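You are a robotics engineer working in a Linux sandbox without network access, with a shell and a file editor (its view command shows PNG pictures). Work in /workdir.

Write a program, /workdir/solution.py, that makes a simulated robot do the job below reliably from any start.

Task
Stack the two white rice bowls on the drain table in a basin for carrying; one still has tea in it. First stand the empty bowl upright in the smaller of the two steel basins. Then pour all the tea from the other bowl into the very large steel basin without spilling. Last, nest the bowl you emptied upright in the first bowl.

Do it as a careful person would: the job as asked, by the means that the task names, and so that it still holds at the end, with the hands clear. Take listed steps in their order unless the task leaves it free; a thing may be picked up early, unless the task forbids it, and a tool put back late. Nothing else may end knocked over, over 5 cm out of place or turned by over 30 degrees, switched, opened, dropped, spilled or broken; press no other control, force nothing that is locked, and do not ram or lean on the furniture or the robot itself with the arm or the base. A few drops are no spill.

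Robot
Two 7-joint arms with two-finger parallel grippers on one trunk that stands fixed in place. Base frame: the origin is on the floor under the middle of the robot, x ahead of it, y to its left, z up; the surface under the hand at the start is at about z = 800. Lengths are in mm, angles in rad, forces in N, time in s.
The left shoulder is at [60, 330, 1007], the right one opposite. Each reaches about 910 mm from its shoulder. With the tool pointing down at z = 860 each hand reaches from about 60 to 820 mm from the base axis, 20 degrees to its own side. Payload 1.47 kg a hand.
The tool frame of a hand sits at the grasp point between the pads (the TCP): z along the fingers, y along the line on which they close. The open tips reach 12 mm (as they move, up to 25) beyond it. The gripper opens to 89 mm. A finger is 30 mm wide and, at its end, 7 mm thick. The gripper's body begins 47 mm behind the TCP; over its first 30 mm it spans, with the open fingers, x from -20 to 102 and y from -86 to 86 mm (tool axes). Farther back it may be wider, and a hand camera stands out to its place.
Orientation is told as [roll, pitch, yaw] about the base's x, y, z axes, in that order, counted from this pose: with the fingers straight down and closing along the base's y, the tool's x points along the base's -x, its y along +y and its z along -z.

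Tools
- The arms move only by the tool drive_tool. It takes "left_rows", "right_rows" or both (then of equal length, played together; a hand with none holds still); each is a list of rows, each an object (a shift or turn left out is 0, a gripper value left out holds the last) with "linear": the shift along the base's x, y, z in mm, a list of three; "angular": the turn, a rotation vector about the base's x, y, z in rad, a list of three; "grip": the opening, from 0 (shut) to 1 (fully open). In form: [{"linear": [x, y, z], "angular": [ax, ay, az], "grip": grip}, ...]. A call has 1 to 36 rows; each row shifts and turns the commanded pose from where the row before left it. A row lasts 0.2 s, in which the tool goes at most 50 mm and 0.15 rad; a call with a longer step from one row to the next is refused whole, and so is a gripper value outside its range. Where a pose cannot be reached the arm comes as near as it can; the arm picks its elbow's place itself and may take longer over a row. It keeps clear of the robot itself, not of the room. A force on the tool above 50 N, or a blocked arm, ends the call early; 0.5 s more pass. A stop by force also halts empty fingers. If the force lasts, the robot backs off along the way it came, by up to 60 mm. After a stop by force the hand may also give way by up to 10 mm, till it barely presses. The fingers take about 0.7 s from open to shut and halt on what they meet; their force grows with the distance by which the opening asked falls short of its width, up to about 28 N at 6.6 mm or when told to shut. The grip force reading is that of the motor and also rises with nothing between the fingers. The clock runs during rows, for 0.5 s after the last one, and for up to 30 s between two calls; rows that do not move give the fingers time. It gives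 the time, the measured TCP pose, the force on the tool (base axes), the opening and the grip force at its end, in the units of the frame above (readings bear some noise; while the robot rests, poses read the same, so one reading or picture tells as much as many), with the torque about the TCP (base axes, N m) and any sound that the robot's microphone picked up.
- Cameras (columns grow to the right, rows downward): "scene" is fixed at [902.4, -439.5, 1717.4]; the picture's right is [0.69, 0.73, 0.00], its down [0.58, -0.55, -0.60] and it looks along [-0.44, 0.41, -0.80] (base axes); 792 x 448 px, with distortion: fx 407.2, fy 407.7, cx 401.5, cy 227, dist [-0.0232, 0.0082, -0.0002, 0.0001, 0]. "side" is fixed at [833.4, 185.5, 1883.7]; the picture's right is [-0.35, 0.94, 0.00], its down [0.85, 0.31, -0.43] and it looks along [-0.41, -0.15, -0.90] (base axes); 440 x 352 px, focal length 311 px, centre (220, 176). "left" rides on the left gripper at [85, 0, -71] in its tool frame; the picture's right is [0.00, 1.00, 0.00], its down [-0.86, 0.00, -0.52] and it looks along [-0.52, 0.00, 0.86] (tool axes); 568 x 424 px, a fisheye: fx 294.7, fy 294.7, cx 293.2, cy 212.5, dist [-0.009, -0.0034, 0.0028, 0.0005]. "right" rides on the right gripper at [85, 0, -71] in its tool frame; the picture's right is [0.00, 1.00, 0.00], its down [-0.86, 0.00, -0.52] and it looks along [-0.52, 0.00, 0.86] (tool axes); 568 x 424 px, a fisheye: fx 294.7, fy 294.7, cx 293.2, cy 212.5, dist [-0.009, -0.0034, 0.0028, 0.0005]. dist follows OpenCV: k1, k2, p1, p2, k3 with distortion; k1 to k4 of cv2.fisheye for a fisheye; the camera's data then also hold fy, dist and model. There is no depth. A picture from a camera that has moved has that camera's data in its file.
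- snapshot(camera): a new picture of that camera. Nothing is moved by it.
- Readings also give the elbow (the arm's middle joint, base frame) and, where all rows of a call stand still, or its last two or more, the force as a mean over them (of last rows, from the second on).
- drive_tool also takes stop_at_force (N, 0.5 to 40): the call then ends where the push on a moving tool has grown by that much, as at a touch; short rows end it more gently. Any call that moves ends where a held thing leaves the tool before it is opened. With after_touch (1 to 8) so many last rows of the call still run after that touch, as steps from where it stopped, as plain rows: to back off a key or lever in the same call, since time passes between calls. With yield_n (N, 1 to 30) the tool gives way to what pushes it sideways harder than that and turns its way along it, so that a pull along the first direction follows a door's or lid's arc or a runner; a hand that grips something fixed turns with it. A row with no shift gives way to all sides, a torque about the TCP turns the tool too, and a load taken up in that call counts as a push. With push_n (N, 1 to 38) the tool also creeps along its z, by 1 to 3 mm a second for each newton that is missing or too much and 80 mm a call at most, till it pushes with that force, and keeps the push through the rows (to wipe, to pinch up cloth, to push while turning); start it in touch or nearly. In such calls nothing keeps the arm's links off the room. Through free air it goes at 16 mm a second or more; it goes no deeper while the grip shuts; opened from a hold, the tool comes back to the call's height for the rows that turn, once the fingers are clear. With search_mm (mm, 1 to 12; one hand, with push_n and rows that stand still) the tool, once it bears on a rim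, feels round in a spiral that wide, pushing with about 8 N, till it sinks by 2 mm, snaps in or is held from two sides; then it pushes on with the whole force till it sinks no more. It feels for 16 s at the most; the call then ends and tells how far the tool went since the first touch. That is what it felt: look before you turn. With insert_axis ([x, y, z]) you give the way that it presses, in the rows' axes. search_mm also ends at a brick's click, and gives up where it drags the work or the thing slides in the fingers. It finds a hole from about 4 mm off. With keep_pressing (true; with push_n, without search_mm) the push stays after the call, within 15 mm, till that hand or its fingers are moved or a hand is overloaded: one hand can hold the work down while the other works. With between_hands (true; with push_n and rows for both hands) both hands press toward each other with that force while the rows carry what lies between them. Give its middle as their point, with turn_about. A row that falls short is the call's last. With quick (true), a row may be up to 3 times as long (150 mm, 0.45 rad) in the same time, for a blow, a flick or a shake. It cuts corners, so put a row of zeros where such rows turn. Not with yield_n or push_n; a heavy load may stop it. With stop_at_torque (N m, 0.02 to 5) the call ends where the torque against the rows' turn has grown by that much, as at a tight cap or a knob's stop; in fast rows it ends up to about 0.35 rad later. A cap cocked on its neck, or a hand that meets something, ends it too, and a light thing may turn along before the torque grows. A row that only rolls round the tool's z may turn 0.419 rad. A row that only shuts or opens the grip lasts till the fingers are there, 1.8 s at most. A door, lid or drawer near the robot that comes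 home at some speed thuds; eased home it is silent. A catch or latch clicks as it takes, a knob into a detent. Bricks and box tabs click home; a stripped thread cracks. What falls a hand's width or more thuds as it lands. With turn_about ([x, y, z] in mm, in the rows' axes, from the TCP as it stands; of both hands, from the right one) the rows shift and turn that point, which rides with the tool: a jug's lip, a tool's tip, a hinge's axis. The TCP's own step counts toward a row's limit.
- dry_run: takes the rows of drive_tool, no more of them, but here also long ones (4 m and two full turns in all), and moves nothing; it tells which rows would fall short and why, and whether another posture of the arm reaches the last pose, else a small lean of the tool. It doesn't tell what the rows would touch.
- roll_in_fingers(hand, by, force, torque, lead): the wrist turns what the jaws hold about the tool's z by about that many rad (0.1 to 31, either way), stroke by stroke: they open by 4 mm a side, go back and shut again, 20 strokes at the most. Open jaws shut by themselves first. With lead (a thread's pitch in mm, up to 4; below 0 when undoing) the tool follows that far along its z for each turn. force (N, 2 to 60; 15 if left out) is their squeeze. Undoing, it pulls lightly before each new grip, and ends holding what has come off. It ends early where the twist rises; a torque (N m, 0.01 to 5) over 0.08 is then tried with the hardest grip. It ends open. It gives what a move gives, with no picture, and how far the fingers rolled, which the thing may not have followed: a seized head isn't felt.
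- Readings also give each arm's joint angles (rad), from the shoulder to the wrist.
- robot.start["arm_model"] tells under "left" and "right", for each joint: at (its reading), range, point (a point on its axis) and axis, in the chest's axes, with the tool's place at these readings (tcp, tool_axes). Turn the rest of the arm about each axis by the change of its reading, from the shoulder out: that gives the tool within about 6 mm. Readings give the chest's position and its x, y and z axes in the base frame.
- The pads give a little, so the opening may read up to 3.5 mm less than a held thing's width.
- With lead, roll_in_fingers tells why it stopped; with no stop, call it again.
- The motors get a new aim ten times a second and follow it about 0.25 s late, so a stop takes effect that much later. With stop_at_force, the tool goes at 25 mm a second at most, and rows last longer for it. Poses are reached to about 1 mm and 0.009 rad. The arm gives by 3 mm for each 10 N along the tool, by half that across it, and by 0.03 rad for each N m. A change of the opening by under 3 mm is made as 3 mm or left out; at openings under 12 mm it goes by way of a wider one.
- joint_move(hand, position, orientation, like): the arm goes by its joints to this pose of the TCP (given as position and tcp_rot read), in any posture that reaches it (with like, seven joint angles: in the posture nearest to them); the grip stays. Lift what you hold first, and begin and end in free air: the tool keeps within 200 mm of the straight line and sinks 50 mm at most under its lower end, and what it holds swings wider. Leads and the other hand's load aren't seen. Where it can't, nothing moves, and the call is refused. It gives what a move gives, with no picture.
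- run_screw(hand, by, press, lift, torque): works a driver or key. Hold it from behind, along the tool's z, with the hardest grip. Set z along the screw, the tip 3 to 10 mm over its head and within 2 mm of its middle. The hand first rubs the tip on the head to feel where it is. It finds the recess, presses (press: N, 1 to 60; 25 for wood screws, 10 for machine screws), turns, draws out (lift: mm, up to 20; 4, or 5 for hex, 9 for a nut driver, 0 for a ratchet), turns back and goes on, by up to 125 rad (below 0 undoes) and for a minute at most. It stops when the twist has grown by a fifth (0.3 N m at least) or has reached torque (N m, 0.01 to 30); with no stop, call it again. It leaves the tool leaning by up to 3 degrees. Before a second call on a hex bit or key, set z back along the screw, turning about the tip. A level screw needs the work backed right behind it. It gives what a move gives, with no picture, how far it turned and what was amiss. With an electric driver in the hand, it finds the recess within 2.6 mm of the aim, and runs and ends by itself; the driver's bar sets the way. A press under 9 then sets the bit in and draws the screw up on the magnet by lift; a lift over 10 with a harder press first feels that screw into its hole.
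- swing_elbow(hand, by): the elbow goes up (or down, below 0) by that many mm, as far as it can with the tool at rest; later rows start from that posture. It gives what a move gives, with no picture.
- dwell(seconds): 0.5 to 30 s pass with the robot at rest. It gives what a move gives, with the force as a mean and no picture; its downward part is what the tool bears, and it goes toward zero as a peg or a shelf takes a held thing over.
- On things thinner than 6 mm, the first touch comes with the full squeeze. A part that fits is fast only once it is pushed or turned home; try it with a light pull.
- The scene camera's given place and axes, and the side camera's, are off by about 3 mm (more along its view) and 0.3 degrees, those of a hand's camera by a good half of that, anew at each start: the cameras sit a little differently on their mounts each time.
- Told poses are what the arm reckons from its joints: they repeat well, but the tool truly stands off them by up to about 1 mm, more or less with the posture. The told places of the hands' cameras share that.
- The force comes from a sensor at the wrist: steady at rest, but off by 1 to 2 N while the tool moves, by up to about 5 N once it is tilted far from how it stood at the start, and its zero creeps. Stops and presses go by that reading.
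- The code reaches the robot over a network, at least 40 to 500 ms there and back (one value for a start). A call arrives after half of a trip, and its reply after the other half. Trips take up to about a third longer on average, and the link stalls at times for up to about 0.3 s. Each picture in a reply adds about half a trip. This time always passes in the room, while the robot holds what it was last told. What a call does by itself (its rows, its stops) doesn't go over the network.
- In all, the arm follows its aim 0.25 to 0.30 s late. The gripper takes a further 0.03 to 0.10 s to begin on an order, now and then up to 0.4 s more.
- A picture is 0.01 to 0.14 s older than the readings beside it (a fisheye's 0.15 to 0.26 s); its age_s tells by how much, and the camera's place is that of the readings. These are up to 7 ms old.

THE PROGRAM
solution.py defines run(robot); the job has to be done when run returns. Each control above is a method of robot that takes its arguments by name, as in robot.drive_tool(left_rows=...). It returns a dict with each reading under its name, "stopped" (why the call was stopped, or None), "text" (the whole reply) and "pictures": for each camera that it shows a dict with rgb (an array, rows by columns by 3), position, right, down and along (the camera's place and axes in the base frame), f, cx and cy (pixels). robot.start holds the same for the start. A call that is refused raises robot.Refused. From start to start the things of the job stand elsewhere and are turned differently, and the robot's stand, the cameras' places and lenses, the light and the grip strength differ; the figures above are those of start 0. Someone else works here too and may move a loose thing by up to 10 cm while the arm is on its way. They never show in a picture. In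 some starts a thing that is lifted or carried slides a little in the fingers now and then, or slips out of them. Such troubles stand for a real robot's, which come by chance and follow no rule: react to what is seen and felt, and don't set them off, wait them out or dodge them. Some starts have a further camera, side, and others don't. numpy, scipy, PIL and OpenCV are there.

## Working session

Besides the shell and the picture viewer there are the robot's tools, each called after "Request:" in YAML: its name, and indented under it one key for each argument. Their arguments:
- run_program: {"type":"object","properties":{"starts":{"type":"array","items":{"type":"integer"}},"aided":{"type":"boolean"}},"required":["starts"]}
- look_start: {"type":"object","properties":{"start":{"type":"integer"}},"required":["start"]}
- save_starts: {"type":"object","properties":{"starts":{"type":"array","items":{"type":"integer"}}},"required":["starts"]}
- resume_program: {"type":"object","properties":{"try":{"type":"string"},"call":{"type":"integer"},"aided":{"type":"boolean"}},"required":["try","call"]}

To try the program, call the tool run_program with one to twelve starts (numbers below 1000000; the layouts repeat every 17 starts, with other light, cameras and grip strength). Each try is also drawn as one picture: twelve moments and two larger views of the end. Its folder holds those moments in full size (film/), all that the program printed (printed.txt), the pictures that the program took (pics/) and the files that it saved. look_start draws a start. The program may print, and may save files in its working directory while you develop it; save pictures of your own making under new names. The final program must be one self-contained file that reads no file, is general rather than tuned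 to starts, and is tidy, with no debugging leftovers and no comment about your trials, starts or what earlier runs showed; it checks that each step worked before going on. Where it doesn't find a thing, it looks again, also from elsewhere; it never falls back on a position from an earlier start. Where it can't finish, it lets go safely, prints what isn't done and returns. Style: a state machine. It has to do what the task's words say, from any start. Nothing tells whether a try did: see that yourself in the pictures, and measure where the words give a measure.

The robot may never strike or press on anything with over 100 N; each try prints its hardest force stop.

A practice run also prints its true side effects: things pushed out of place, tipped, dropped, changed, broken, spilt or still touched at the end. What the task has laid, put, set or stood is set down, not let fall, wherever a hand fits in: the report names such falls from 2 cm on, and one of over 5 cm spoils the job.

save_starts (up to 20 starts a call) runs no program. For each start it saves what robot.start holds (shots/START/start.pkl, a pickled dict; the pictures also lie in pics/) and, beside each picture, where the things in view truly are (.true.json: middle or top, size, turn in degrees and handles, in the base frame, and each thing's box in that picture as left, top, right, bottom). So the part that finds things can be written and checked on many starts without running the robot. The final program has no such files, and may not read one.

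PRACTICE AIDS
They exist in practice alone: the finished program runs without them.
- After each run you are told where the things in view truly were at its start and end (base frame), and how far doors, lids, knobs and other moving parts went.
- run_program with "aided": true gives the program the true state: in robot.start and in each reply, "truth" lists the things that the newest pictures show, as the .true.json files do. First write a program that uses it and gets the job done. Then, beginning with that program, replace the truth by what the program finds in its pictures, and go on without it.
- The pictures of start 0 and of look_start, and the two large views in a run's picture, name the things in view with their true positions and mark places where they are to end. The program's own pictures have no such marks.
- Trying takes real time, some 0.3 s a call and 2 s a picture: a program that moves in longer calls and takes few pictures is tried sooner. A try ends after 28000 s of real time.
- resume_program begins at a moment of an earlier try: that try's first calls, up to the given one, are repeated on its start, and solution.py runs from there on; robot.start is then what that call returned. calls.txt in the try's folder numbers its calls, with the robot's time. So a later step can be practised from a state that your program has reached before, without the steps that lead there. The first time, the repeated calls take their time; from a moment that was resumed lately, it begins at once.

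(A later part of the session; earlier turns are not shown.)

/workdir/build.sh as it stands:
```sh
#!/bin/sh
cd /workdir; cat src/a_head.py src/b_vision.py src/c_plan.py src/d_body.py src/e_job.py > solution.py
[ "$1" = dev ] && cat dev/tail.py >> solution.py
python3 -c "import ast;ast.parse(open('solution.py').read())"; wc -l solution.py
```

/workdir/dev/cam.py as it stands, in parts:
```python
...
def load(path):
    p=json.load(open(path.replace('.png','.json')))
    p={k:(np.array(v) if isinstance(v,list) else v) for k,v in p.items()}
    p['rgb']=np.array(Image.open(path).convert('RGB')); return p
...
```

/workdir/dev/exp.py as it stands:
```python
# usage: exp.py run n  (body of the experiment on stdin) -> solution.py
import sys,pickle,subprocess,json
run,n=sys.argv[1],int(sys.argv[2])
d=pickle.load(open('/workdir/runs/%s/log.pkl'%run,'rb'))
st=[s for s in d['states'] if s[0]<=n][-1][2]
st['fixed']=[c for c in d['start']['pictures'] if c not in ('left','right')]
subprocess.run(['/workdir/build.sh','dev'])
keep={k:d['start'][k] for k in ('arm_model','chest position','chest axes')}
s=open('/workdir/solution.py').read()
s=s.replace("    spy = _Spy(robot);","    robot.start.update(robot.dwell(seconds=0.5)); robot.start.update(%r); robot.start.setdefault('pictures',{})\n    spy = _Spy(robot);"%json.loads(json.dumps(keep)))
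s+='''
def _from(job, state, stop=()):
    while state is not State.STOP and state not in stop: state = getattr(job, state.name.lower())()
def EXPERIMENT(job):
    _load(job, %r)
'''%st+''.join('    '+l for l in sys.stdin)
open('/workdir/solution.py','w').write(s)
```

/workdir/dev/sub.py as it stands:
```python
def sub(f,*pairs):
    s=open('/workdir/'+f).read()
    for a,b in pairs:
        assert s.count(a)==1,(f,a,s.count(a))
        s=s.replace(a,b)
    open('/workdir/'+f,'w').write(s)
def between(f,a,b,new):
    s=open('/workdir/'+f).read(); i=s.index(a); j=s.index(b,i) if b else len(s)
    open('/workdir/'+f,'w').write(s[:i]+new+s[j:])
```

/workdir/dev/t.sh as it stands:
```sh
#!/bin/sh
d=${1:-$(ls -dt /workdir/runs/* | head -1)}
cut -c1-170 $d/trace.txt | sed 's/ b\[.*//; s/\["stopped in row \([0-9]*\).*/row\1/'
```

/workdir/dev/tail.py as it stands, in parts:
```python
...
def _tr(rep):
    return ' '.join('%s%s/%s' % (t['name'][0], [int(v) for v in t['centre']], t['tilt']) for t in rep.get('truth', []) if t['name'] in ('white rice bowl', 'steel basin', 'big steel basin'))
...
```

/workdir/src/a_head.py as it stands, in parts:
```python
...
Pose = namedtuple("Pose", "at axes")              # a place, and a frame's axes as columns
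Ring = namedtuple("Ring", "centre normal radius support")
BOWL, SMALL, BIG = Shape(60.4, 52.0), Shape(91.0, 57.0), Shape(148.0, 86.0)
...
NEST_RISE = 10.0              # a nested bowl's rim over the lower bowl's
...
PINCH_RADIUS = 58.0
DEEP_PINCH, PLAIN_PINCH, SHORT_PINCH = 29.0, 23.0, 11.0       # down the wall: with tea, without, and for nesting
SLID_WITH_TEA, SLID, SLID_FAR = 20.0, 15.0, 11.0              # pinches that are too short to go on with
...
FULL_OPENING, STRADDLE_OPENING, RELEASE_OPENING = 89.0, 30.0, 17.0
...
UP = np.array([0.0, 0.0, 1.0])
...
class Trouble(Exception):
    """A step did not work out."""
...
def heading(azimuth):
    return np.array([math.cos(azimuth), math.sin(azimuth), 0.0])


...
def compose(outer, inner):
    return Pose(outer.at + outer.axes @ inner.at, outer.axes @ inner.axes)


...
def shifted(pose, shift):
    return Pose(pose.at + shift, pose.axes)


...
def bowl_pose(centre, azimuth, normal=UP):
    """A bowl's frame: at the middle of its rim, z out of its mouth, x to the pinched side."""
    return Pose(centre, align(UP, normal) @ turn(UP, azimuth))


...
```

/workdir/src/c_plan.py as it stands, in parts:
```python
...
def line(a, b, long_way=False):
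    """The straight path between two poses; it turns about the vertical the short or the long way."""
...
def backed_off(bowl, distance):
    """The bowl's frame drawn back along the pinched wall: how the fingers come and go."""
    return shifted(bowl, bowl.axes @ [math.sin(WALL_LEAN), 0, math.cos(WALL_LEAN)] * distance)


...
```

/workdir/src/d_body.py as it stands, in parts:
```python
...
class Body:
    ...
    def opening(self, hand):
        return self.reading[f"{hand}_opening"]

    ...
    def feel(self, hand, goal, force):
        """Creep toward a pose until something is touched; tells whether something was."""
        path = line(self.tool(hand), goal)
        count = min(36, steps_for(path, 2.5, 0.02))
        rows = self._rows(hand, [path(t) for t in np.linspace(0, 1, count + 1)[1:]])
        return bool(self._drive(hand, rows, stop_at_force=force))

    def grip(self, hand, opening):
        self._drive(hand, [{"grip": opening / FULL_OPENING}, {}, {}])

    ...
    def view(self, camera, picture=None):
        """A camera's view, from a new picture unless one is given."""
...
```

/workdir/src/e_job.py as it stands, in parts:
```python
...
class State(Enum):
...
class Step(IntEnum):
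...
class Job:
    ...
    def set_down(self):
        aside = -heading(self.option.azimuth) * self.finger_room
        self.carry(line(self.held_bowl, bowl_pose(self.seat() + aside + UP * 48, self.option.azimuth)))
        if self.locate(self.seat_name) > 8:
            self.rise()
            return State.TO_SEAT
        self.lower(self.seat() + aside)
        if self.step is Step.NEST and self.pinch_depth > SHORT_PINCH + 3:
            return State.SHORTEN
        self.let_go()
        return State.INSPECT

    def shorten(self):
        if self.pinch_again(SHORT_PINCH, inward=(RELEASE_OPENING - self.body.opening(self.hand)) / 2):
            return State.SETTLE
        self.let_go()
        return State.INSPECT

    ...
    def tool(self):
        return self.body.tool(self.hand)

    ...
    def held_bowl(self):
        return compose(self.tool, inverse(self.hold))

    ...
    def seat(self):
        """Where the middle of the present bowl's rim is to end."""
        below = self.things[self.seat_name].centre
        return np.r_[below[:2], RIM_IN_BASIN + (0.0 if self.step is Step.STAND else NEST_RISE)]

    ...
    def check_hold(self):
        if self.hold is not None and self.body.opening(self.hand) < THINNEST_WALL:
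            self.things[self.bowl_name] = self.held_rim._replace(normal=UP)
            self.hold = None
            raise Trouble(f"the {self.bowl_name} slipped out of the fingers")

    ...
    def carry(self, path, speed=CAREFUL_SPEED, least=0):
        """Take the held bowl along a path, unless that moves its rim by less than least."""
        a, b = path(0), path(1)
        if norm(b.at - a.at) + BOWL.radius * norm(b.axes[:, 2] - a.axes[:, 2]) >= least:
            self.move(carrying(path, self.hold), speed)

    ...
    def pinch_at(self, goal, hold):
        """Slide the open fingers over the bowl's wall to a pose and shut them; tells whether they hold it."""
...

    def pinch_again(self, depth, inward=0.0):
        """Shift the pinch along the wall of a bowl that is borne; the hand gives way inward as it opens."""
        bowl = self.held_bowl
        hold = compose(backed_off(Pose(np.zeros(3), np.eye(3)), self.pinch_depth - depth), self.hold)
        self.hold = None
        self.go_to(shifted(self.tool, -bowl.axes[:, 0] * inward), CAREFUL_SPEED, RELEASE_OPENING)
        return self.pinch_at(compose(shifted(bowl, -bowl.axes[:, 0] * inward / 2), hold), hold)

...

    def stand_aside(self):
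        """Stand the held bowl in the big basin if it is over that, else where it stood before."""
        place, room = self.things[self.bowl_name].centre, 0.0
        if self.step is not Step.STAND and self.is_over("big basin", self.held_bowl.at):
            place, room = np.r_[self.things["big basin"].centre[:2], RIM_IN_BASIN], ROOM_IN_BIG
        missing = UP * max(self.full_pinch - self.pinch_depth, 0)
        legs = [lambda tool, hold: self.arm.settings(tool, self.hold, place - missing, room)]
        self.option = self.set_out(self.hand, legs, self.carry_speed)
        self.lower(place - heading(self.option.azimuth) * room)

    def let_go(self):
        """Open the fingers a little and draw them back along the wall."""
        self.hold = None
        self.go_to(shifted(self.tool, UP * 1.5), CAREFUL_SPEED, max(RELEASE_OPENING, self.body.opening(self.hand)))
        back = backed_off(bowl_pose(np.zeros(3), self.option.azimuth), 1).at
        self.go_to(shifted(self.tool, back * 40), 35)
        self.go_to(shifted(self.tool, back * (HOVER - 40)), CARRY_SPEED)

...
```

Request:
resume_program:
  try: "011_start21"
  call: 67
  aided: true

```text
start 21: the program ran to its end; ended at 728 s after 220 calls; force stops 0; side effects: none; picture: runs/018_start21/film.png
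truly, at the start (base frame, mm): white rice bowl middle [631.0, -202.0, 795.0], turned 98.0 degrees; steel basin middle [418.0, 108.0, 829.0], turned 85.0 degrees; white rice bowl middle [747.0, 92.0, 795.0], turned -165.0 degrees; big steel basin middle [340.0, -190.0, 843.0], turned -90.0 degrees; bowl top [631.0, -202.0, 777.0], turned 98.0 degrees
truly, at the end (base frame, mm): white rice bowl middle [457.0, 156.0, 831.0], turned 91.0 degrees; steel basin middle [448.0, 144.0, 829.0], turned 92.0 degrees; white rice bowl middle [457.0, 156.0, 840.0], turned -134.0 degrees; big steel basin middle [340.0, -190.0, 843.0], turned -90.0 degrees; bowl top [457.0, 156.0, 813.0], turned 91.0 degrees
RES rel_old depth 11 off -6 tcp z 882.4 tilt 0 z 840.0 lower moved -6 | RES rel_old depth 11 off -3 tcp z 877.5 tilt 0 z 840.0 lower moved -3 | RES rel_old depth 11 off 0 tcp z 877.4 tilt 0 z 840.0 lower moved -1 | RES rel_old depth 11 off 3 tcp z 876.8 tilt 0 z 840.0 lower moved 0 | RES rel_old depth 15 off -4 tcp z 873.9 tilt 0 z 840.0 lower moved -5 | RES rel_old depth 15 off 0 tcp z 873.4 tilt 0 z 840.0 lower moved -2 | RES rel_old depth 15 off 4 tcp z 873.3 tilt 0 z 840.0 lower moved 3 | RES rel_wide depth 11 off -6 tcp z 876.9 tilt 0 z 840.0 lower moved -9 | RES rel_wide depth 11 off -3 tcp z 876.2 tilt 0 z 840.0 lower moved -4 | RES rel_wide depth 11 off 0 tcp z 877.5 tilt 0 z 840.0 lower moved -2 | RES rel_wide depth 11 off 3 tcp z 876.9 tilt 0 z 840.0 lower moved 2 | RES rel_wide depth 15 off -4 tcp z 873.5 tilt 0 z 840.0 lower moved -7 | RES rel_wide depth 15 off 0 tcp z 873.2 tilt 0 z 840.0 lower moved -2 | RES rel_wide depth 15 off 4 tcp z 873.6 tilt 0 z 840.0 lower moved 2 | RES rel_wide1 depth 11 off -6 tcp z 877.0 tilt 0 z 840.0 lower moved -8 | RES rel_wide1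 depth 11 off -3 tcp z 877.2 tilt 0 z 840.0 lower moved -4 | RES rel_wide1 depth 11 off 0 tcp z 877.7 tilt 0 z 840.0 lower moved -2 | RES rel_wide1 depth 11 off 3 tcp z 876.2 tilt 0 z 840.0 lower moved 0 | RES rel_wide1 depth 15 off -4 tcp z 873.6 tilt 0 z 840.0 lower moved -6 | RES rel_wide1 depth 15 off 0 tcp z 872.8 tilt 0 z 840.0 lower moved -2 | RES rel_wide1 depth 15 off 4 tcp z 873.9 tilt 0 z 840.0 lower moved 2
```

```bash
cd /workdir && sed -n 76,90p runs/016_start21/calls.txt; python3 dev/exp.py 016_start21 66 <<'EOF'
def see(tag):
    job.body.view(job.hand); print('RES', tag, job.tool.at, 'op', job.body.opening(job.hand), 'F', job.body.reading[job.hand + '_wrist_force'], _tr(job.robot.log[-1])[:75].split(' s[')[0], _tr(job.robot.log[-1]).split('829]/0')[1].split(' b[')[0])
for name in ('move', 'feel', 'grip'):
    def wrap(f, name=name):
        def g(*a, **k):
            r = f(*a, **k); see(name); return r
        return g
    setattr(job.body, name, wrap(getattr(job.body, name)))
see('start')
_from(job, State.SHORTEN, (State.INSPECT,))
EOF
```

```text
76 199.6 s snapshot
77 201.8 s drive_tool
78 205.1 s drive_tool
79 206.6 s drive_tool
80 208.9 s drive_tool
81 210.7 s drive_tool
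82 212.1 s drive_tool
83 213.4 s drive_tool
84 216.0 s drive_tool
85 217.6 s drive_tool
86 220.4 s drive_tool
87 222.4 s drive_tool
88 222.8 s snapshot
89 223.5 s snapshot
90 225.5 s snapshot
1354 solution.py
```

Request:
resume_program:
  try: "016_start21"
  call: 78
  aided: true

```text
start 21: the program ran to its end; ended at 232 s after 20 calls; force stops 0; side effects: none; picture: runs/019_start21/film.png
truly, at the start (base frame, mm): white rice bowl middle [631.0, -202.0, 795.0], turned 98.0 degrees; steel basin middle [418.0, 108.0, 829.0], turned 85.0 degrees; white rice bowl middle [747.0, 92.0, 795.0], turned -165.0 degrees; big steel basin middle [340.0, -190.0, 843.0], turned -90.0 degrees; bowl top [631.0, -202.0, 777.0], turned 98.0 degrees
truly, at the end (base frame, mm): white rice bowl middle [418.0, 110.0, 831.0], turned 23.0 degrees; steel basin middle [418.0, 108.0, 829.0], turned 85.0 degrees; white rice bowl middle [413.0, 99.0, 848.0], turned -122.0 degrees; big steel basin middle [338.0, -190.0, 843.0], turned -84.0 degrees; bowl top [418.0, 110.0, 813.0], turned 23.0 degrees
RES start [401.5  59.  876.1] op 5.6 F [1.2, 0.8, -0.2] w[420, 109, 831]/2  w[421, 112, 855]/0 | RES move [403.8  64.  879.2] op 17.2 F [-0.4, -2.3, 5.7] w[419, 110, 831]/1  w[422, 112, 855]/4 | RES feel [400.3  55.9 889.6] op 17.2 F [0.1, 0.3, -1.4] w[418, 108, 832]/4  w[417, 102, 851]/17 | RES grip [400.3  56.3 889.5] op 5.6 F [0.2, 0.7, -0.5] w[419, 109, 831]/0  w[420, 109, 868]/1 | RES move [400.   56.1 896. ] op 5.6 F [0.7, 1.1, -1.9] w[419, 109, 831]/0  w[420, 109, 875]/1 | RES move [400.   56.  896.4] op 5.6 F [0.5, 0.8, -1.7] w[419, 109, 831]/0  w[420, 109, 875]/1 | RES feel [399.7  55.4 882.6] op 5.6 F [0.8, 0.7, -0.8] w[419, 109, 831]/0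  w[420, 109, 861]/0 | RES move [399.7  55.6 884.1] op 17.2 F [0.5, -0.2, -0.1] w[418, 110, 831]/0  w[416, 103, 848]/14 | RES move [396.1  42.3 921.9] op 16.8 F [0.2, 0.7, -0.2] w[418, 110, 831]/0  w[413, 99, 848]/22 | RES move [387.1  16.6 992.1] op 16.8 F [0.3, 0.8, -0.8] w[418, 110, 831]/0  w[413, 99, 848]/22
```

```bash
cd /workdir && dev/t.sh | grep RES; d=$(ls -dt runs/* | head -1); cat > dev/logmont.py <<'EOF'
import pickle,numpy as np,cv2,sys
d=pickle.load(open(sys.argv[1]+'/log.pkl','rb')); L=[e for e in d['log'] if e['cam'] in('left','right')]
idx=eval(sys.argv[2]) if len(sys.argv)>2 else range(len(L))
ims=[cv2.putText(np.clip(L[i]['pic']['rgb'][60:400,60:500,::-1]*1.4,0,255).astype(np.uint8).copy(),str(i),(3,14),0,.5,(0,255,255)) for i in idx]
while len(ims)%4: ims.append(ims[0]*0)
cv2.imwrite('/workdir/pics/m.png',np.vstack([np.hstack(ims[i:i+4]) for i in range(0,len(ims),4)]))
EOF
python3 dev/logmont.py $d
```

```text
RES start [401.5  59.  876.1] op 5.6 F [1.2, 0.8, -0.2] w[420, 109, 831]/2  w[421, 112, 855]/0
RES move [403.8  64.  879.2] op 17.2 F [-0.4, -2.3, 5.7] w[419, 110, 831]/1  w[422, 112, 855]/4
RES feel [400.3  55.9 889.6] op 17.2 F [0.1, 0.3, -1.4] w[418, 108, 832]/4  w[417, 102, 851]/17
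RES grip [400.3  56.3 889.5] op 5.6 F [0.2, 0.7, -0.5] w[419, 109, 831]/0  w[420, 109, 868]/1
RES move [400.   56.1 896. ] op 5.6 F [0.7, 1.1, -1.9] w[419, 109, 831]/0  w[420, 109, 875]/1
RES move [400.   56.  896.4] op 5.6 F [0.5, 0.8, -1.7] w[419, 109, 831]/0  w[420, 109, 875]/1
RES feel [399.7  55.4 882.6] op 5.6 F [0.8, 0.7, -0.8] w[419, 109, 831]/0  w[420, 109, 861]/0
RES move [399.7  55.6 884.1] op 17.2 F [0.5, -0.2, -0.1] w[418, 110, 831]/0  w[416, 103, 848]/14
RES move [396.1  42.3 921.9] op 16.8 F [0.2, 0.7, -0.2] w[418, 110, 831]/0  w[413, 99, 848]/22
RES move [387.1  16.6 992.1] op 16.8 F [0.3, 0.8, -0.8] w[418, 110, 831]/0  w[413, 99, 848]/22
```

View /workdir/pics/m.png

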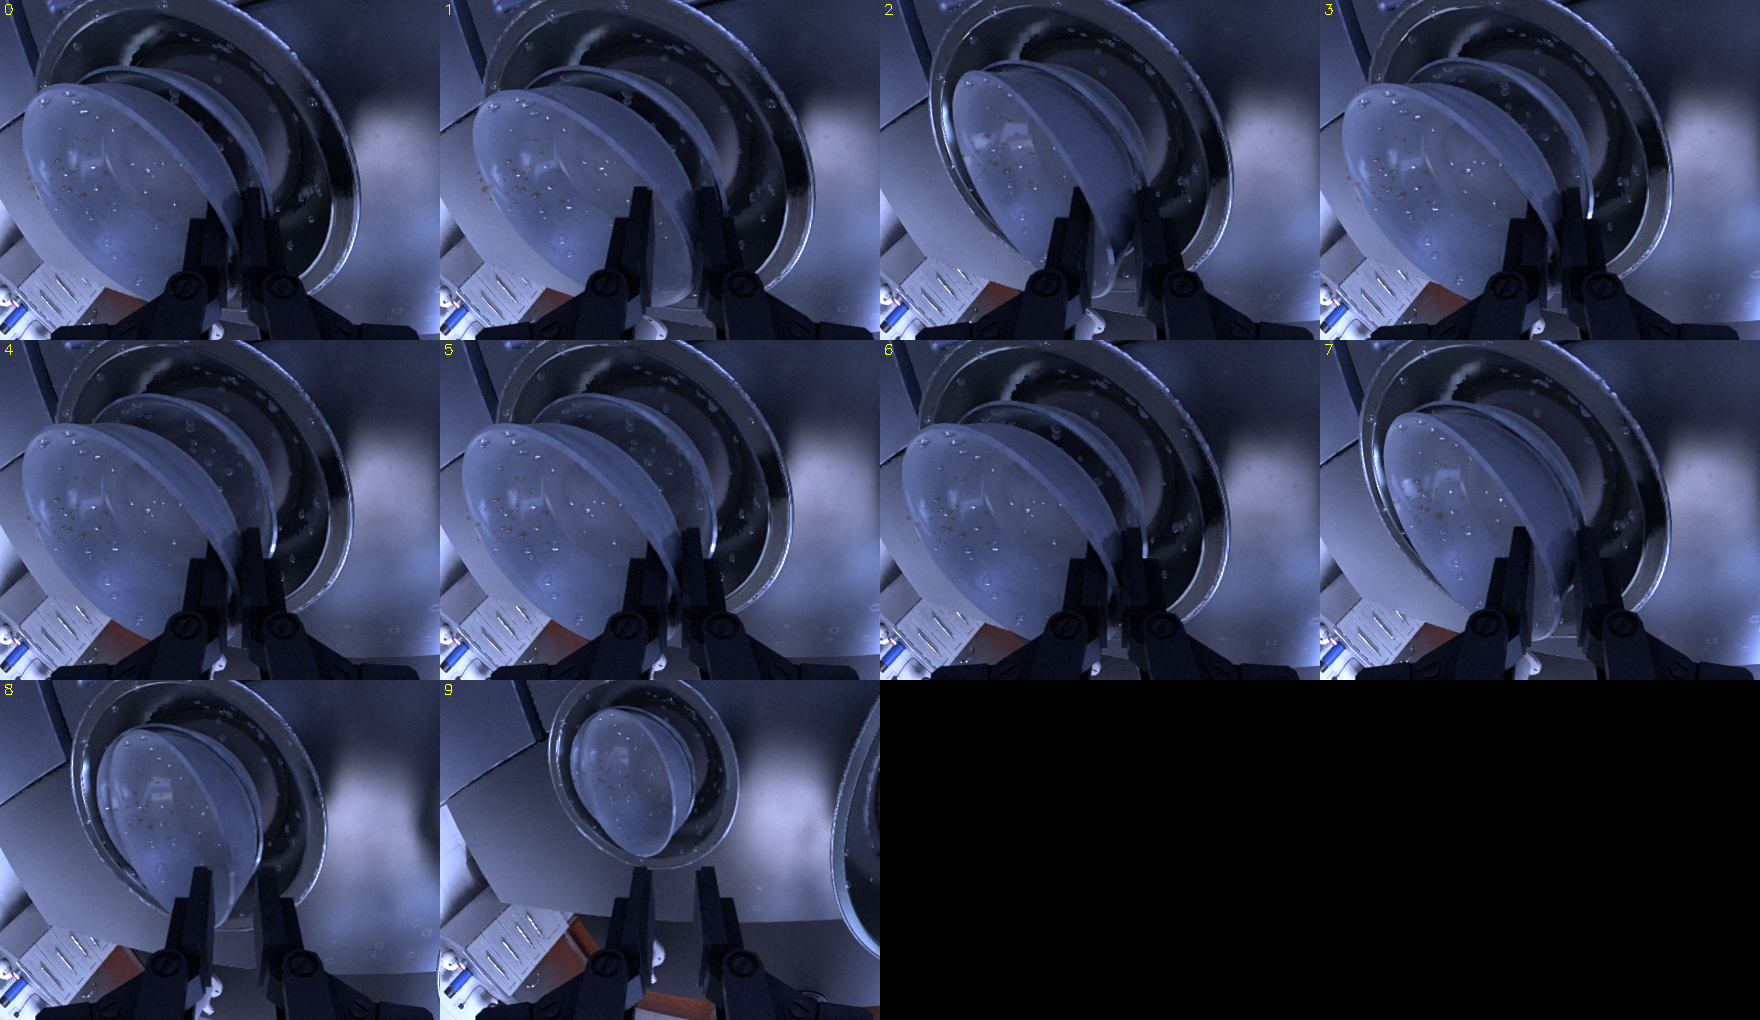

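```bash
cd /workdir && python3 - <<'EOF'
exec(open('dev/sub.py').read())
sub('src/a_head.py',("29.0, 23.0, 11.0 ","29.0, 23.0, 13.0 "))
sub('src/e_job.py',
("""        self.lower(self.seat() + aside)
        if self.step is Step.NEST and self.pinch_depth > SHORT_PINCH + 3:
            return State.SHORTEN
        self.let_go()
""","""        if self.step is Step.NEST and self.pinch_depth > SHORT_PINCH + 2:
            # Leaning like this, the bowl rests in the lower one while the outer finger stays above its rim.
            self.lower(self.seat(), lean=(self.pinch_depth - NEST_RISE) / BOWL.radius)
            return State.SHORTEN
        self.lower(self.seat() + aside)
        self.let_go()
"""),
("if self.pinch_again(SHORT_PINCH, inward=(RELEASE_OPENING - self.body.opening(self.hand)) / 2):","if self.pinch_again(SHORT_PINCH):"))
between('src/e_job.py','    def pinch_again(','    def stand_aside(','''    def pinch_again(self, depth):
        """Shift the pinch along the wall of a bowl that is borne; tells whether the fingers hold it again."""
        bowl = self.held_bowl
        hold = compose(backed_off(Pose(np.zeros(3), np.eye(3)), self.pinch_depth - depth), self.hold)
        self.hold = None
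        self.body.grip(self.hand, STRADDLE_OPENING)
        return self.pinch_at(compose(bowl, hold), hold)

    def lower(self, seat, lean=0.0):
        """Lower the held bowl until it touches down; it may lean away from the hand."""
        outward = heading(self.option.azimuth)
        normal = UP * math.cos(lean) - outward * math.sin(lean)
        seated = bowl_pose(seat - outward * 9 * lean, self.option.azimuth, normal)
        highest = shifted(seated, UP * (self.pinch_depth + 7))
        self.carry(line(self.held_bowl, highest))
        goal = compose(shifted(seated, -UP * 10), self.hold)
        for _ in range(3):
            touched = self.body.feel(self.hand, goal, 2.5)
            self.check_hold()
            if touched and self.held_bowl.at[2] < highest.at[2] - 1:
                self.things[self.bowl_name] = Ring(seat, UP, BOWL.radius, 1.0)
                return
        raise Trouble("the bowl did not touch down at the height of its seat")

''')
EOF
cat > /tmp/see.txt <<'EOF'
def see(tag):
    job.body.view(job.hand); T = sorted([t for t in job.robot.log[-1]['truth'] if t['name'] == 'white rice bowl'], key=lambda t: t['centre'][2])
    print('   R', tag, job.tool.at, 'op', job.body.opening(job.hand), 'F', job.body.reading[job.hand + '_wrist_force'], [(t['centre'], t['tilt']) for t in T])
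for name in ('move', 'feel', 'grip'):
    def wrap(f, name=name):
        def g(*a, **k):
            r = f(*a, **k); see(name); return r
        return g
    setattr(job.body, name, wrap(getattr(job.body, name)))
see('start')
_from(job, State.SET_DOWN, (State.INSPECT,))
EOF
sed -n 70,76p runs/016_start21/calls.txt; python3 dev/exp.py 016_start21 62 < /tmp/see.txt
```

```text
70 188.4 s drive_tool
71 188.8 s snapshot
72 190.2 s dry_run
73 195.2 s drive_tool
74 195.6 s snapshot
75 199.1 s drive_tool
76 199.6 s snapshot
1359 solution.py
```

Request:
resume_program:
  try: "016_start21"
  call: 73
  aided: true

```text
start 21: the program ran to its end; ended at 237 s after 27 calls; force stops 0; side effects: none; picture: runs/020_start21/film.png
truly, at the start (base frame, mm): white rice bowl middle [631.0, -202.0, 795.0], turned 98.0 degrees; steel basin middle [418.0, 108.0, 829.0], turned 85.0 degrees; white rice bowl middle [747.0, 92.0, 795.0], turned -165.0 degrees; big steel basin middle [340.0, -190.0, 843.0], turned -90.0 degrees; bowl top [631.0, -202.0, 777.0], turned 98.0 degrees
truly, at the end (base frame, mm): white rice bowl middle [422.0, 116.0, 831.0], turned 22.0 degrees; steel basin middle [418.0, 108.0, 829.0], turned 85.0 degrees; white rice bowl middle [421.0, 116.0, 843.0], turned -123.0 degrees; big steel basin middle [338.0, -190.0, 843.0], turned -84.0 degrees; bowl top [422.0, 116.0, 813.0], turned 22.0 degrees
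```

```bash
cd /workdir && dev/t.sh | grep -E "^   R|^[A-Z]"; python3 dev/logmont.py $(ls -dt runs/* | head -1) "range(2,14)"
```

```text
   R start [400.4  57.7 958.7] op 5.6 F [0.1, 0.9, -2.2] [([421.0, 111.0, 831.0], 0), ([420.0, 110.0, 937.0], 0)]
SET_DOWN t=197 #1 right
   R move [402.   57.6 909.5] op 5.6 F [0.5, 0.8, -1.7] [([421.0, 111.0, 831.0], 0), ([422.0, 110.0, 889.0], 0)]
   R move [402.4  63.6 916. ] op 5.6 F [0.5, 0.4, -1.4] [([421.0, 111.0, 831.0], 0), ([420.0, 107.0, 879.0], 18)]
   R feel [402.2  63.6 888.2] op 5.6 F [0.7, -0.1, -1.4] [([422.0, 113.0, 832.0], 4), ([420.0, 108.0, 851.0], 18)]
SHORTEN t=210 #8 right
   R grip [402.3  63.7 888. ] op 30.0 F [0.3, 0.8, -0.3] [([421.0, 112.0, 831.0], 0), ([417.0, 101.0, 848.0], 20)]
   R feel [401.2  63.4 905. ] op 30.0 F [0.4, 0.6, -0.6] [([421.0, 112.0, 831.0], 0), ([417.0, 101.0, 848.0], 20)]
   R grip [401.7  63.2 904.6] op 5.2 F [1.0, 0.6, -0.6] [([423.0, 117.0, 831.0], 0), ([419.0, 107.0, 848.0], 20)]
SETTLE t=218 #14 right
   R move [401.3  63.3 910.7] op 5.2 F [0.7, 0.4, -1.7] [([423.0, 117.0, 831.0], 0), ([418.0, 107.0, 855.0], 20)]
   R move [399.7  56.8 897. ] op 5.2 F [0.5, 0.6, -1.8] [([423.0, 117.0, 831.0], 0), ([422.0, 115.0, 858.0], 1)]
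   R feel [399.4  57.2 881.6] op 5.2 F [0.5, 1.2, -1.9] [([422.0, 116.0, 831.0], 0), ([421.0, 116.0, 844.0], 1)]
   R move [399.5  57.2 883.2] op 16.8 F [0.6, 0.9, -0.4] [([422.0, 116.0, 831.0], 0), ([421.0, 116.0, 843.0], 1)]
   R move [395.1  43.  920.7] op 16.8 F [0.4, 0.3, -0.4] [([422.0, 116.0, 831.0], 0), ([421.0, 116.0, 843.0], 1)]
   R move [386.   18.3 991.1] op 16.8 F [0.1, 0.4, -0.6] [([422.0, 116.0, 831.0], 0), ([421.0, 116.0, 843.0], 1)]
```

View /workdir/pics/m.png

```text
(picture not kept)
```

```bash
cd /workdir && python3 - <<'EOF'
exec(open('dev/sub.py').read())
sub('src/e_job.py',("bowl_pose(seat - outward * 9 * lean,","bowl_pose(seat + outward * NEST_RISE * lean,"))
EOF
python3 dev/exp.py 016_start21 62 < /tmp/see.txt
```

```text
1359 solution.py
```

Request:
resume_program:
  try: "016_start21"
  call: 73
  aided: true

```text
start 21: the program ran to its end; ended at 237 s after 27 calls; force stops 0; side effects: none; picture: runs/021_start21/film.png
truly, at the start (base frame, mm): white rice bowl middle [631.0, -202.0, 795.0], turned 98.0 degrees; steel basin middle [418.0, 108.0, 829.0], turned 85.0 degrees; white rice bowl middle [747.0, 92.0, 795.0], turned -165.0 degrees; big steel basin middle [340.0, -190.0, 843.0], turned -90.0 degrees; bowl top [631.0, -202.0, 777.0], turned 98.0 degrees
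truly, at the end (base frame, mm): white rice bowl middle [421.0, 111.0, 831.0], turned 21.0 degrees; steel basin middle [418.0, 108.0, 829.0], turned 85.0 degrees; white rice bowl middle [421.0, 111.0, 843.0], turned -124.0 degrees; big steel basin middle [338.0, -190.0, 843.0], turned -84.0 degrees; bowl top [421.0, 111.0, 813.0], turned 21.0 degrees
```

```bash
cd /workdir && dev/t.sh | grep -E "^   R|^[A-Z]"; ./build.sh dev
```

```text
   R start [400.4  57.7 958.7] op 5.6 F [0.1, 0.9, -2.2] [([421.0, 111.0, 831.0], 0), ([420.0, 110.0, 937.0], 0)]
SET_DOWN t=197 #1 right
   R move [402.   57.6 909.5] op 5.6 F [0.5, 0.8, -1.7] [([421.0, 111.0, 831.0], 0), ([422.0, 110.0, 889.0], 0)]
   R move [400.7  57.6 916. ] op 5.6 F [0.4, 0.1, -2.2] [([421.0, 111.0, 831.0], 0), ([418.0, 101.0, 878.0], 18)]
   R feel [400.5  57.4 885.7] op 5.6 F [0.2, 0.7, -1.5] [([421.0, 111.0, 831.0], 0), ([418.0, 101.0, 848.0], 18)]
SHORTEN t=210 #8 right
   R grip [400.5  57.5 885.9] op 30.0 F [0.1, 0.9, -0.4] [([421.0, 111.0, 831.0], 0), ([417.0, 101.0, 848.0], 19)]
   R feel [400.3  57.  903.3] op 30.0 F [0.7, 0.6, -0.4] [([421.0, 111.0, 831.0], 0), ([417.0, 101.0, 848.0], 19)]
   R grip [400.3  57.  902.8] op 5.2 F [0.7, 0.4, -0.7] [([422.0, 112.0, 831.0], 0), ([418.0, 101.0, 848.0], 19)]
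SETTLE t=218 #14 right
   R move [400.3  56.9 908.6] op 5.2 F [0.4, 0.3, -1.5] [([421.0, 111.0, 831.0], 0), ([418.0, 101.0, 854.0], 19)]
   R move [398.1  50.2 896.1] op 5.2 F [0.5, 0.4, -2.0] [([421.0, 111.0, 831.0], 0), ([421.0, 109.0, 860.0], 0)]
   R feel [398.7  50.6 880.4] op 5.2 F [0.1, 0.7, 0.1] [([421.0, 111.0, 831.0], 2), ([421.0, 109.0, 844.0], 0)]
   R move [398.2  50.6 882.1] op 16.8 F [0.1, 0.5, -0.6] [([421.0, 111.0, 831.0], 0), ([421.0, 111.0, 843.0], 2)]
   R move [394.3  36.9 919.6] op 16.8 F [0.5, 0.3, -0.1] [([421.0, 111.0, 831.0], 0), ([421.0, 111.0, 843.0], 2)]
   R move [384.9  11.6 989.8] op 16.8 F [0.2, 0.7, -0.3] [([421.0, 111.0, 831.0], 0), ([421.0, 111.0, 843.0], 2)]
1359 solution.py
```

Request:
run_program:
  starts: [29,30,31,32,33,34,35,36,37,38,39,40]
  aided: true

```text
start 29: the program ran to its end; ended at 171 s after 71 calls; force stops 0; side effects: none; picture: runs/022_start29/film.png
truly, at the start (base frame, mm): white rice bowl middle [631.0, -102.0, 795.0], turned 98.0 degrees; steel basin middle [378.0, 391.0, 829.0], turned -149.0 degrees; white rice bowl middle [711.0, 76.0, 795.0], turned -139.0 degrees; big steel basin middle [340.0, -90.0, 843.0], turned -90.0 degrees; bowl top [631.0, -102.0, 777.0], turned 98.0 degrees
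truly, at the end (base frame, mm): white rice bowl middle [380.0, 392.0, 831.0], turned 102.0 degrees; steel basin middle [378.0, 391.0, 829.0], turned -149.0 degrees; white rice bowl middle [380.0, 392.0, 840.0], turned -100.0 degrees; big steel basin middle [340.0, -90.0, 843.0], turned -90.0 degrees; bowl top [380.0, 392.0, 813.0], turned 102.0 degrees
Done: the tea is in the big basin and the bowls are stacked in the small one.

start 30: the program ran to its end; ended at 167 s after 71 calls; force stops 0; side effects: none; picture: runs/022_start30/film.png
truly, at the start (base frame, mm): white rice bowl middle [631.0, -152.0, 795.0], turned 98.0 degrees; steel basin middle [385.0, 142.0, 829.0], turned 87.0 degrees; white rice bowl middle [650.0, 11.0, 795.0], turned 157.0 degrees; big steel basin middle [340.0, -140.0, 843.0], turned -90.0 degrees; bowl top [631.0, -152.0, 777.0], turned 98.0 degrees; purple cloth middle [535.0, -329.0, 797.0], its own corners [[474.0, -257.0, 801.0], [471.0, -263.0, 804.0], [470.0, -265.0, 807.0], [482.0, -257.0, 810.0]], 25% lying open
truly, at the end (base frame, mm): white rice bowl middle [388.0, 138.0, 831.0], turned 69.0 degrees; steel basin middle [385.0, 142.0, 829.0], turned 87.0 degrees; white rice bowl middle [387.0, 139.0, 843.0], turned 98.0 degrees; big steel basin middle [340.0, -140.0, 843.0], turned -90.0 degrees; bowl top [388.0, 138.0, 813.0], turned 69.0 degrees
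Done: the tea is in the big basin and the bowls are stacked in the small one.

start 31: the program ran to its end; ended at 174 s after 71 calls; force stops 0; side effects: none; picture: runs/022_start31/film.png
truly, at the start (base frame, mm): white rice bowl middle [631.0, -52.0, 795.0], turned 98.0 degrees; steel basin middle [367.0, 371.0, 829.0], turned -41.0 degrees; white rice bowl middle [625.0, 135.0, 795.0], turned 137.0 degrees; big steel basin middle [340.0, -40.0, 843.0], turned -90.0 degrees; bowl top [631.0, -52.0, 777.0], turned 98.0 degrees
truly, at the end (base frame, mm): white rice bowl middle [370.0, 376.0, 831.0], turned 121.0 degrees; steel basin middle [367.0, 371.0, 829.0], turned -41.0 degrees; white rice bowl middle [370.0, 376.0, 840.0], turned 144.0 degrees; big steel basin middle [340.0, -40.0, 843.0], turned -90.0 degrees; bowl top [370.0, 376.0, 813.0], turned 121.0 degrees
Done: the tea is in the big basin and the bowls are stacked in the small one.

start 32: the program ran to its end; ended at 164 s after 69 calls; force stops 0; side effects: none; picture: runs/022_start32/film.png
truly, at the start (base frame, mm): white rice bowl middle [681.0, -152.0, 795.0], turned 98.0 degrees; steel basin middle [373.0, 227.0, 829.0], turned 168.0 degrees; white rice bowl middle [715.0, 8.0, 795.0], turned 163.0 degrees; big steel basin middle [390.0, -140.0, 843.0], turned -90.0 degrees; bowl top [681.0, -152.0, 777.0], turned 98.0 degrees
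truly, at the end (base frame, mm): white rice bowl middle [376.0, 234.0, 831.0], turned 104.0 degrees; steel basin middle [373.0, 227.0, 829.0], turned 168.0 degrees; white rice bowl middle [376.0, 234.0, 842.0], turned -161.0 degrees; big steel basin middle [390.0, -140.0, 843.0], turned -90.0 degrees; bowl top [376.0, 234.0, 813.0], turned 104.0 degrees
Done: the tea is in the big basin and the bowls are stacked in the small one.

start 33: the program ran to its end; ended at 184 s after 76 calls; force stops 0; side effects: none; picture: runs/022_start33/film.png
truly, at the start (base frame, mm): white rice bowl middle [681.0, -152.0, 795.0], turned 98.0 degrees; steel basin middle [408.0, 333.0, 829.0], turned 87.0 degrees; white rice bowl middle [689.0, 30.0, 795.0], turned -91.0 degrees; big steel basin middle [390.0, -140.0, 843.0], turned -90.0 degrees; bowl top [681.0, -152.0, 777.0], turned 98.0 degrees; purple cloth middle [585.0, -329.0, 797.0], its own corners [[524.0, -257.0, 801.0], [521.0, -263.0, 804.0], [520.0, -265.0, 807.0], [532.0, -257.0, 810.0]], 25% lying open
truly, at the end (base frame, mm): white rice bowl middle [410.0, 328.0, 831.0], turned 94.0 degrees; steel basin middle [408.0, 333.0, 829.0], turned 87.0 degrees; white rice bowl middle [410.0, 327.0, 842.0], turned -61.0 degrees; big steel basin middle [390.0, -140.0, 843.0], turned -90.0 degrees; bowl top [410.0, 328.0, 813.0], turned 94.0 degrees
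Done: the tea is in the big basin and the bowls are stacked in the small one.

start 34: the program ran to its end; ended at 185 s after 73 calls; force stops 0; side effects: none; picture: runs/022_start34/film.png
truly, at the start (base frame, mm): white rice bowl middle [681.0, -202.0, 795.0], turned 98.0 degrees; steel basin middle [406.0, 323.0, 829.0], turned -87.0 degrees; white rice bowl middle [822.0, 23.0, 795.0], turned -167.0 degrees; big steel basin middle [390.0, -190.0, 843.0], turned -90.0 degrees; bowl top [681.0, -202.0, 777.0], turned 98.0 degrees
truly, at the end (base frame, mm): white rice bowl middle [410.0, 330.0, 831.0], turned 110.0 degrees; steel basin middle [406.0, 323.0, 829.0], turned -87.0 degrees; white rice bowl middle [410.0, 328.0, 843.0], turned -130.0 degrees; big steel basin middle [390.0, -190.0, 843.0], turned -90.0 degrees; bowl top [410.0, 330.0, 813.0], turned 110.0 degrees
Done: the tea is in the big basin and the bowls are stacked in the small one.

start 35: the program ran to its end; ended at 191 s after 72 calls; force stops 0; side effects: none; picture: runs/022_start35/film.png
truly, at the start (base frame, mm): white rice bowl middle [681.0, -102.0, 795.0], turned 98.0 degrees; steel basin middle [421.0, 456.0, 829.0], turned 41.0 degrees; white rice bowl middle [758.0, 57.0, 795.0], turned -174.0 degrees; big steel basin middle [390.0, -90.0, 843.0], turned -90.0 degrees; bowl top [681.0, -102.0, 777.0], turned 98.0 degrees
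truly, at the end (base frame, mm): white rice bowl middle [423.0, 457.0, 831.0], turned 109.0 degrees; steel basin middle [421.0, 457.0, 829.0], turned 41.0 degrees; white rice bowl middle [423.0, 458.0, 843.0], turned 143.0 degrees; big steel basin middle [390.0, -90.0, 843.0], turned -90.0 degrees; bowl top [423.0, 457.0, 813.0], turned 109.0 degrees
Done: the tea is in the big basin and the bowls are stacked in the small one.

start 36: the program ran to its end; ended at 166 s after 70 calls; force stops 0; side effects: none; picture: runs/022_start36/film.png
truly, at the start (base frame, mm): white rice bowl middle [643.0, -158.0, 795.0], turned 135.0 degrees; steel basin middle [370.0, 193.0, 829.0], turned 55.0 degrees; white rice bowl middle [718.0, 41.0, 795.0], turned 117.0 degrees; big steel basin middle [340.0, -190.0, 843.0], turned -90.0 degrees; bowl top [643.0, -158.0, 777.0], turned 135.0 degrees
truly, at the end (base frame, mm): white rice bowl middle [372.0, 195.0, 831.0], turned 140.0 degrees; steel basin middle [370.0, 193.0, 829.0], turned 55.0 degrees; white rice bowl middle [371.0, 194.0, 843.0], turned 148.0 degrees; big steel basin middle [340.0, -190.0, 843.0], turned -90.0 degrees; bowl top [372.0, 195.0, 813.0], turned 140.0 degrees
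Done: the tea is in the big basin and the bowls are stacked in the small one.

start 37: the program ran to its end; ended at 169 s after 70 calls; force stops 0; side effects: none; picture: runs/022_start37/film.png
truly, at the start (base frame, mm): white rice bowl middle [689.0, -78.0, 795.0], turned -79.0 degrees; steel basin middle [386.0, 229.0, 829.0], turned -1.0 degrees; white rice bowl middle [641.0, 113.0, 795.0], turned -116.0 degrees; big steel basin middle [340.0, -190.0, 843.0], turned -90.0 degrees; bowl top [689.0, -78.0, 777.0], turned -79.0 degrees
truly, at the end (base frame, mm): white rice bowl middle [390.0, 234.0, 831.0], turned -43.0 degrees; steel basin middle [386.0, 229.0, 829.0], turned -1.0 degrees; white rice bowl middle [390.0, 234.0, 840.0], turned -110.0 degrees; big steel basin middle [340.0, -190.0, 843.0], turned -90.0 degrees; bowl top [390.0, 234.0, 813.0], turned -43.0 degrees
Done: the tea is in the big basin and the bowls are stacked in the small one.

start 38: the program ran to its end; ended at 172 s after 71 calls; force stops 0; side effects: none; picture: runs/022_start38/film.png
truly, at the start (base frame, mm): white rice bowl middle [631.0, -202.0, 795.0], turned 98.0 degrees; steel basin middle [418.0, 108.0, 829.0], turned 85.0 degrees; white rice bowl middle [747.0, 92.0, 795.0], turned -165.0 degrees; big steel basin middle [340.0, -190.0, 843.0], turned -90.0 degrees; bowl top [631.0, -202.0, 777.0], turned 98.0 degrees
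truly, at the end (base frame, mm): white rice bowl middle [420.0, 109.0, 831.0], turned 96.0 degrees; steel basin middle [418.0, 108.0, 829.0], turned 85.0 degrees; white rice bowl middle [419.0, 108.0, 842.0], turned -126.0 degrees; big steel basin middle [340.0, -190.0, 843.0], turned -90.0 degrees; bowl top [420.0, 109.0, 813.0], turned 96.0 degrees
Done: the tea is in the big basin and the bowls are stacked in the small one.

start 39: the program ran to its end; ended at 168 s after 70 calls; force stops 0; side effects: none; picture: runs/022_start39/film.png
truly, at the start (base frame, mm): white rice bowl middle [681.0, -102.0, 795.0], turned 98.0 degrees; steel basin middle [492.0, 212.0, 829.0], turned 81.0 degrees; white rice bowl middle [764.0, 82.0, 795.0], turned 99.0 degrees; big steel basin middle [390.0, -90.0, 843.0], turned -90.0 degrees; bowl top [681.0, -102.0, 777.0], turned 98.0 degrees
truly, at the end (base frame, mm): white rice bowl middle [492.0, 213.0, 831.0], turned 89.0 degrees; steel basin middle [490.0, 210.0, 829.0], turned 81.0 degrees; white rice bowl middle [491.0, 212.0, 843.0], turned 122.0 degrees; big steel basin middle [390.0, -90.0, 843.0], turned -90.0 degrees; bowl top [492.0, 213.0, 813.0], turned 89.0 degrees
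Done: the tea is in the big basin and the bowls are stacked in the small one.

start 40: the program ran to its end; ended at 174 s after 76 calls; force stops 0; side effects: none; picture: runs/022_start40/film.png
truly, at the start (base frame, mm): white rice bowl middle [631.0, -152.0, 795.0], turned 98.0 degrees; steel basin middle [374.0, 191.0, 829.0], turned -48.0 degrees; white rice bowl middle [686.0, 109.0, 795.0], turned 162.0 degrees; big steel basin middle [340.0, -140.0, 843.0], turned -90.0 degrees; bowl top [631.0, -152.0, 777.0], turned 98.0 degrees
truly, at the end (base frame, mm): white rice bowl middle [375.0, 198.0, 831.0], turned 145.0 degrees; steel basin middle [374.0, 191.0, 829.0], turned -48.0 degrees; white rice bowl middle [375.0, 199.0, 840.0], turned -170.0 degrees; big steel basin middle [340.0, -140.0, 843.0], turned -90.0 degrees; bowl top [375.0, 198.0, 813.0], turned 145.0 degrees
Done: the tea is in the big basin and the bowls are stacked in the small one.
```

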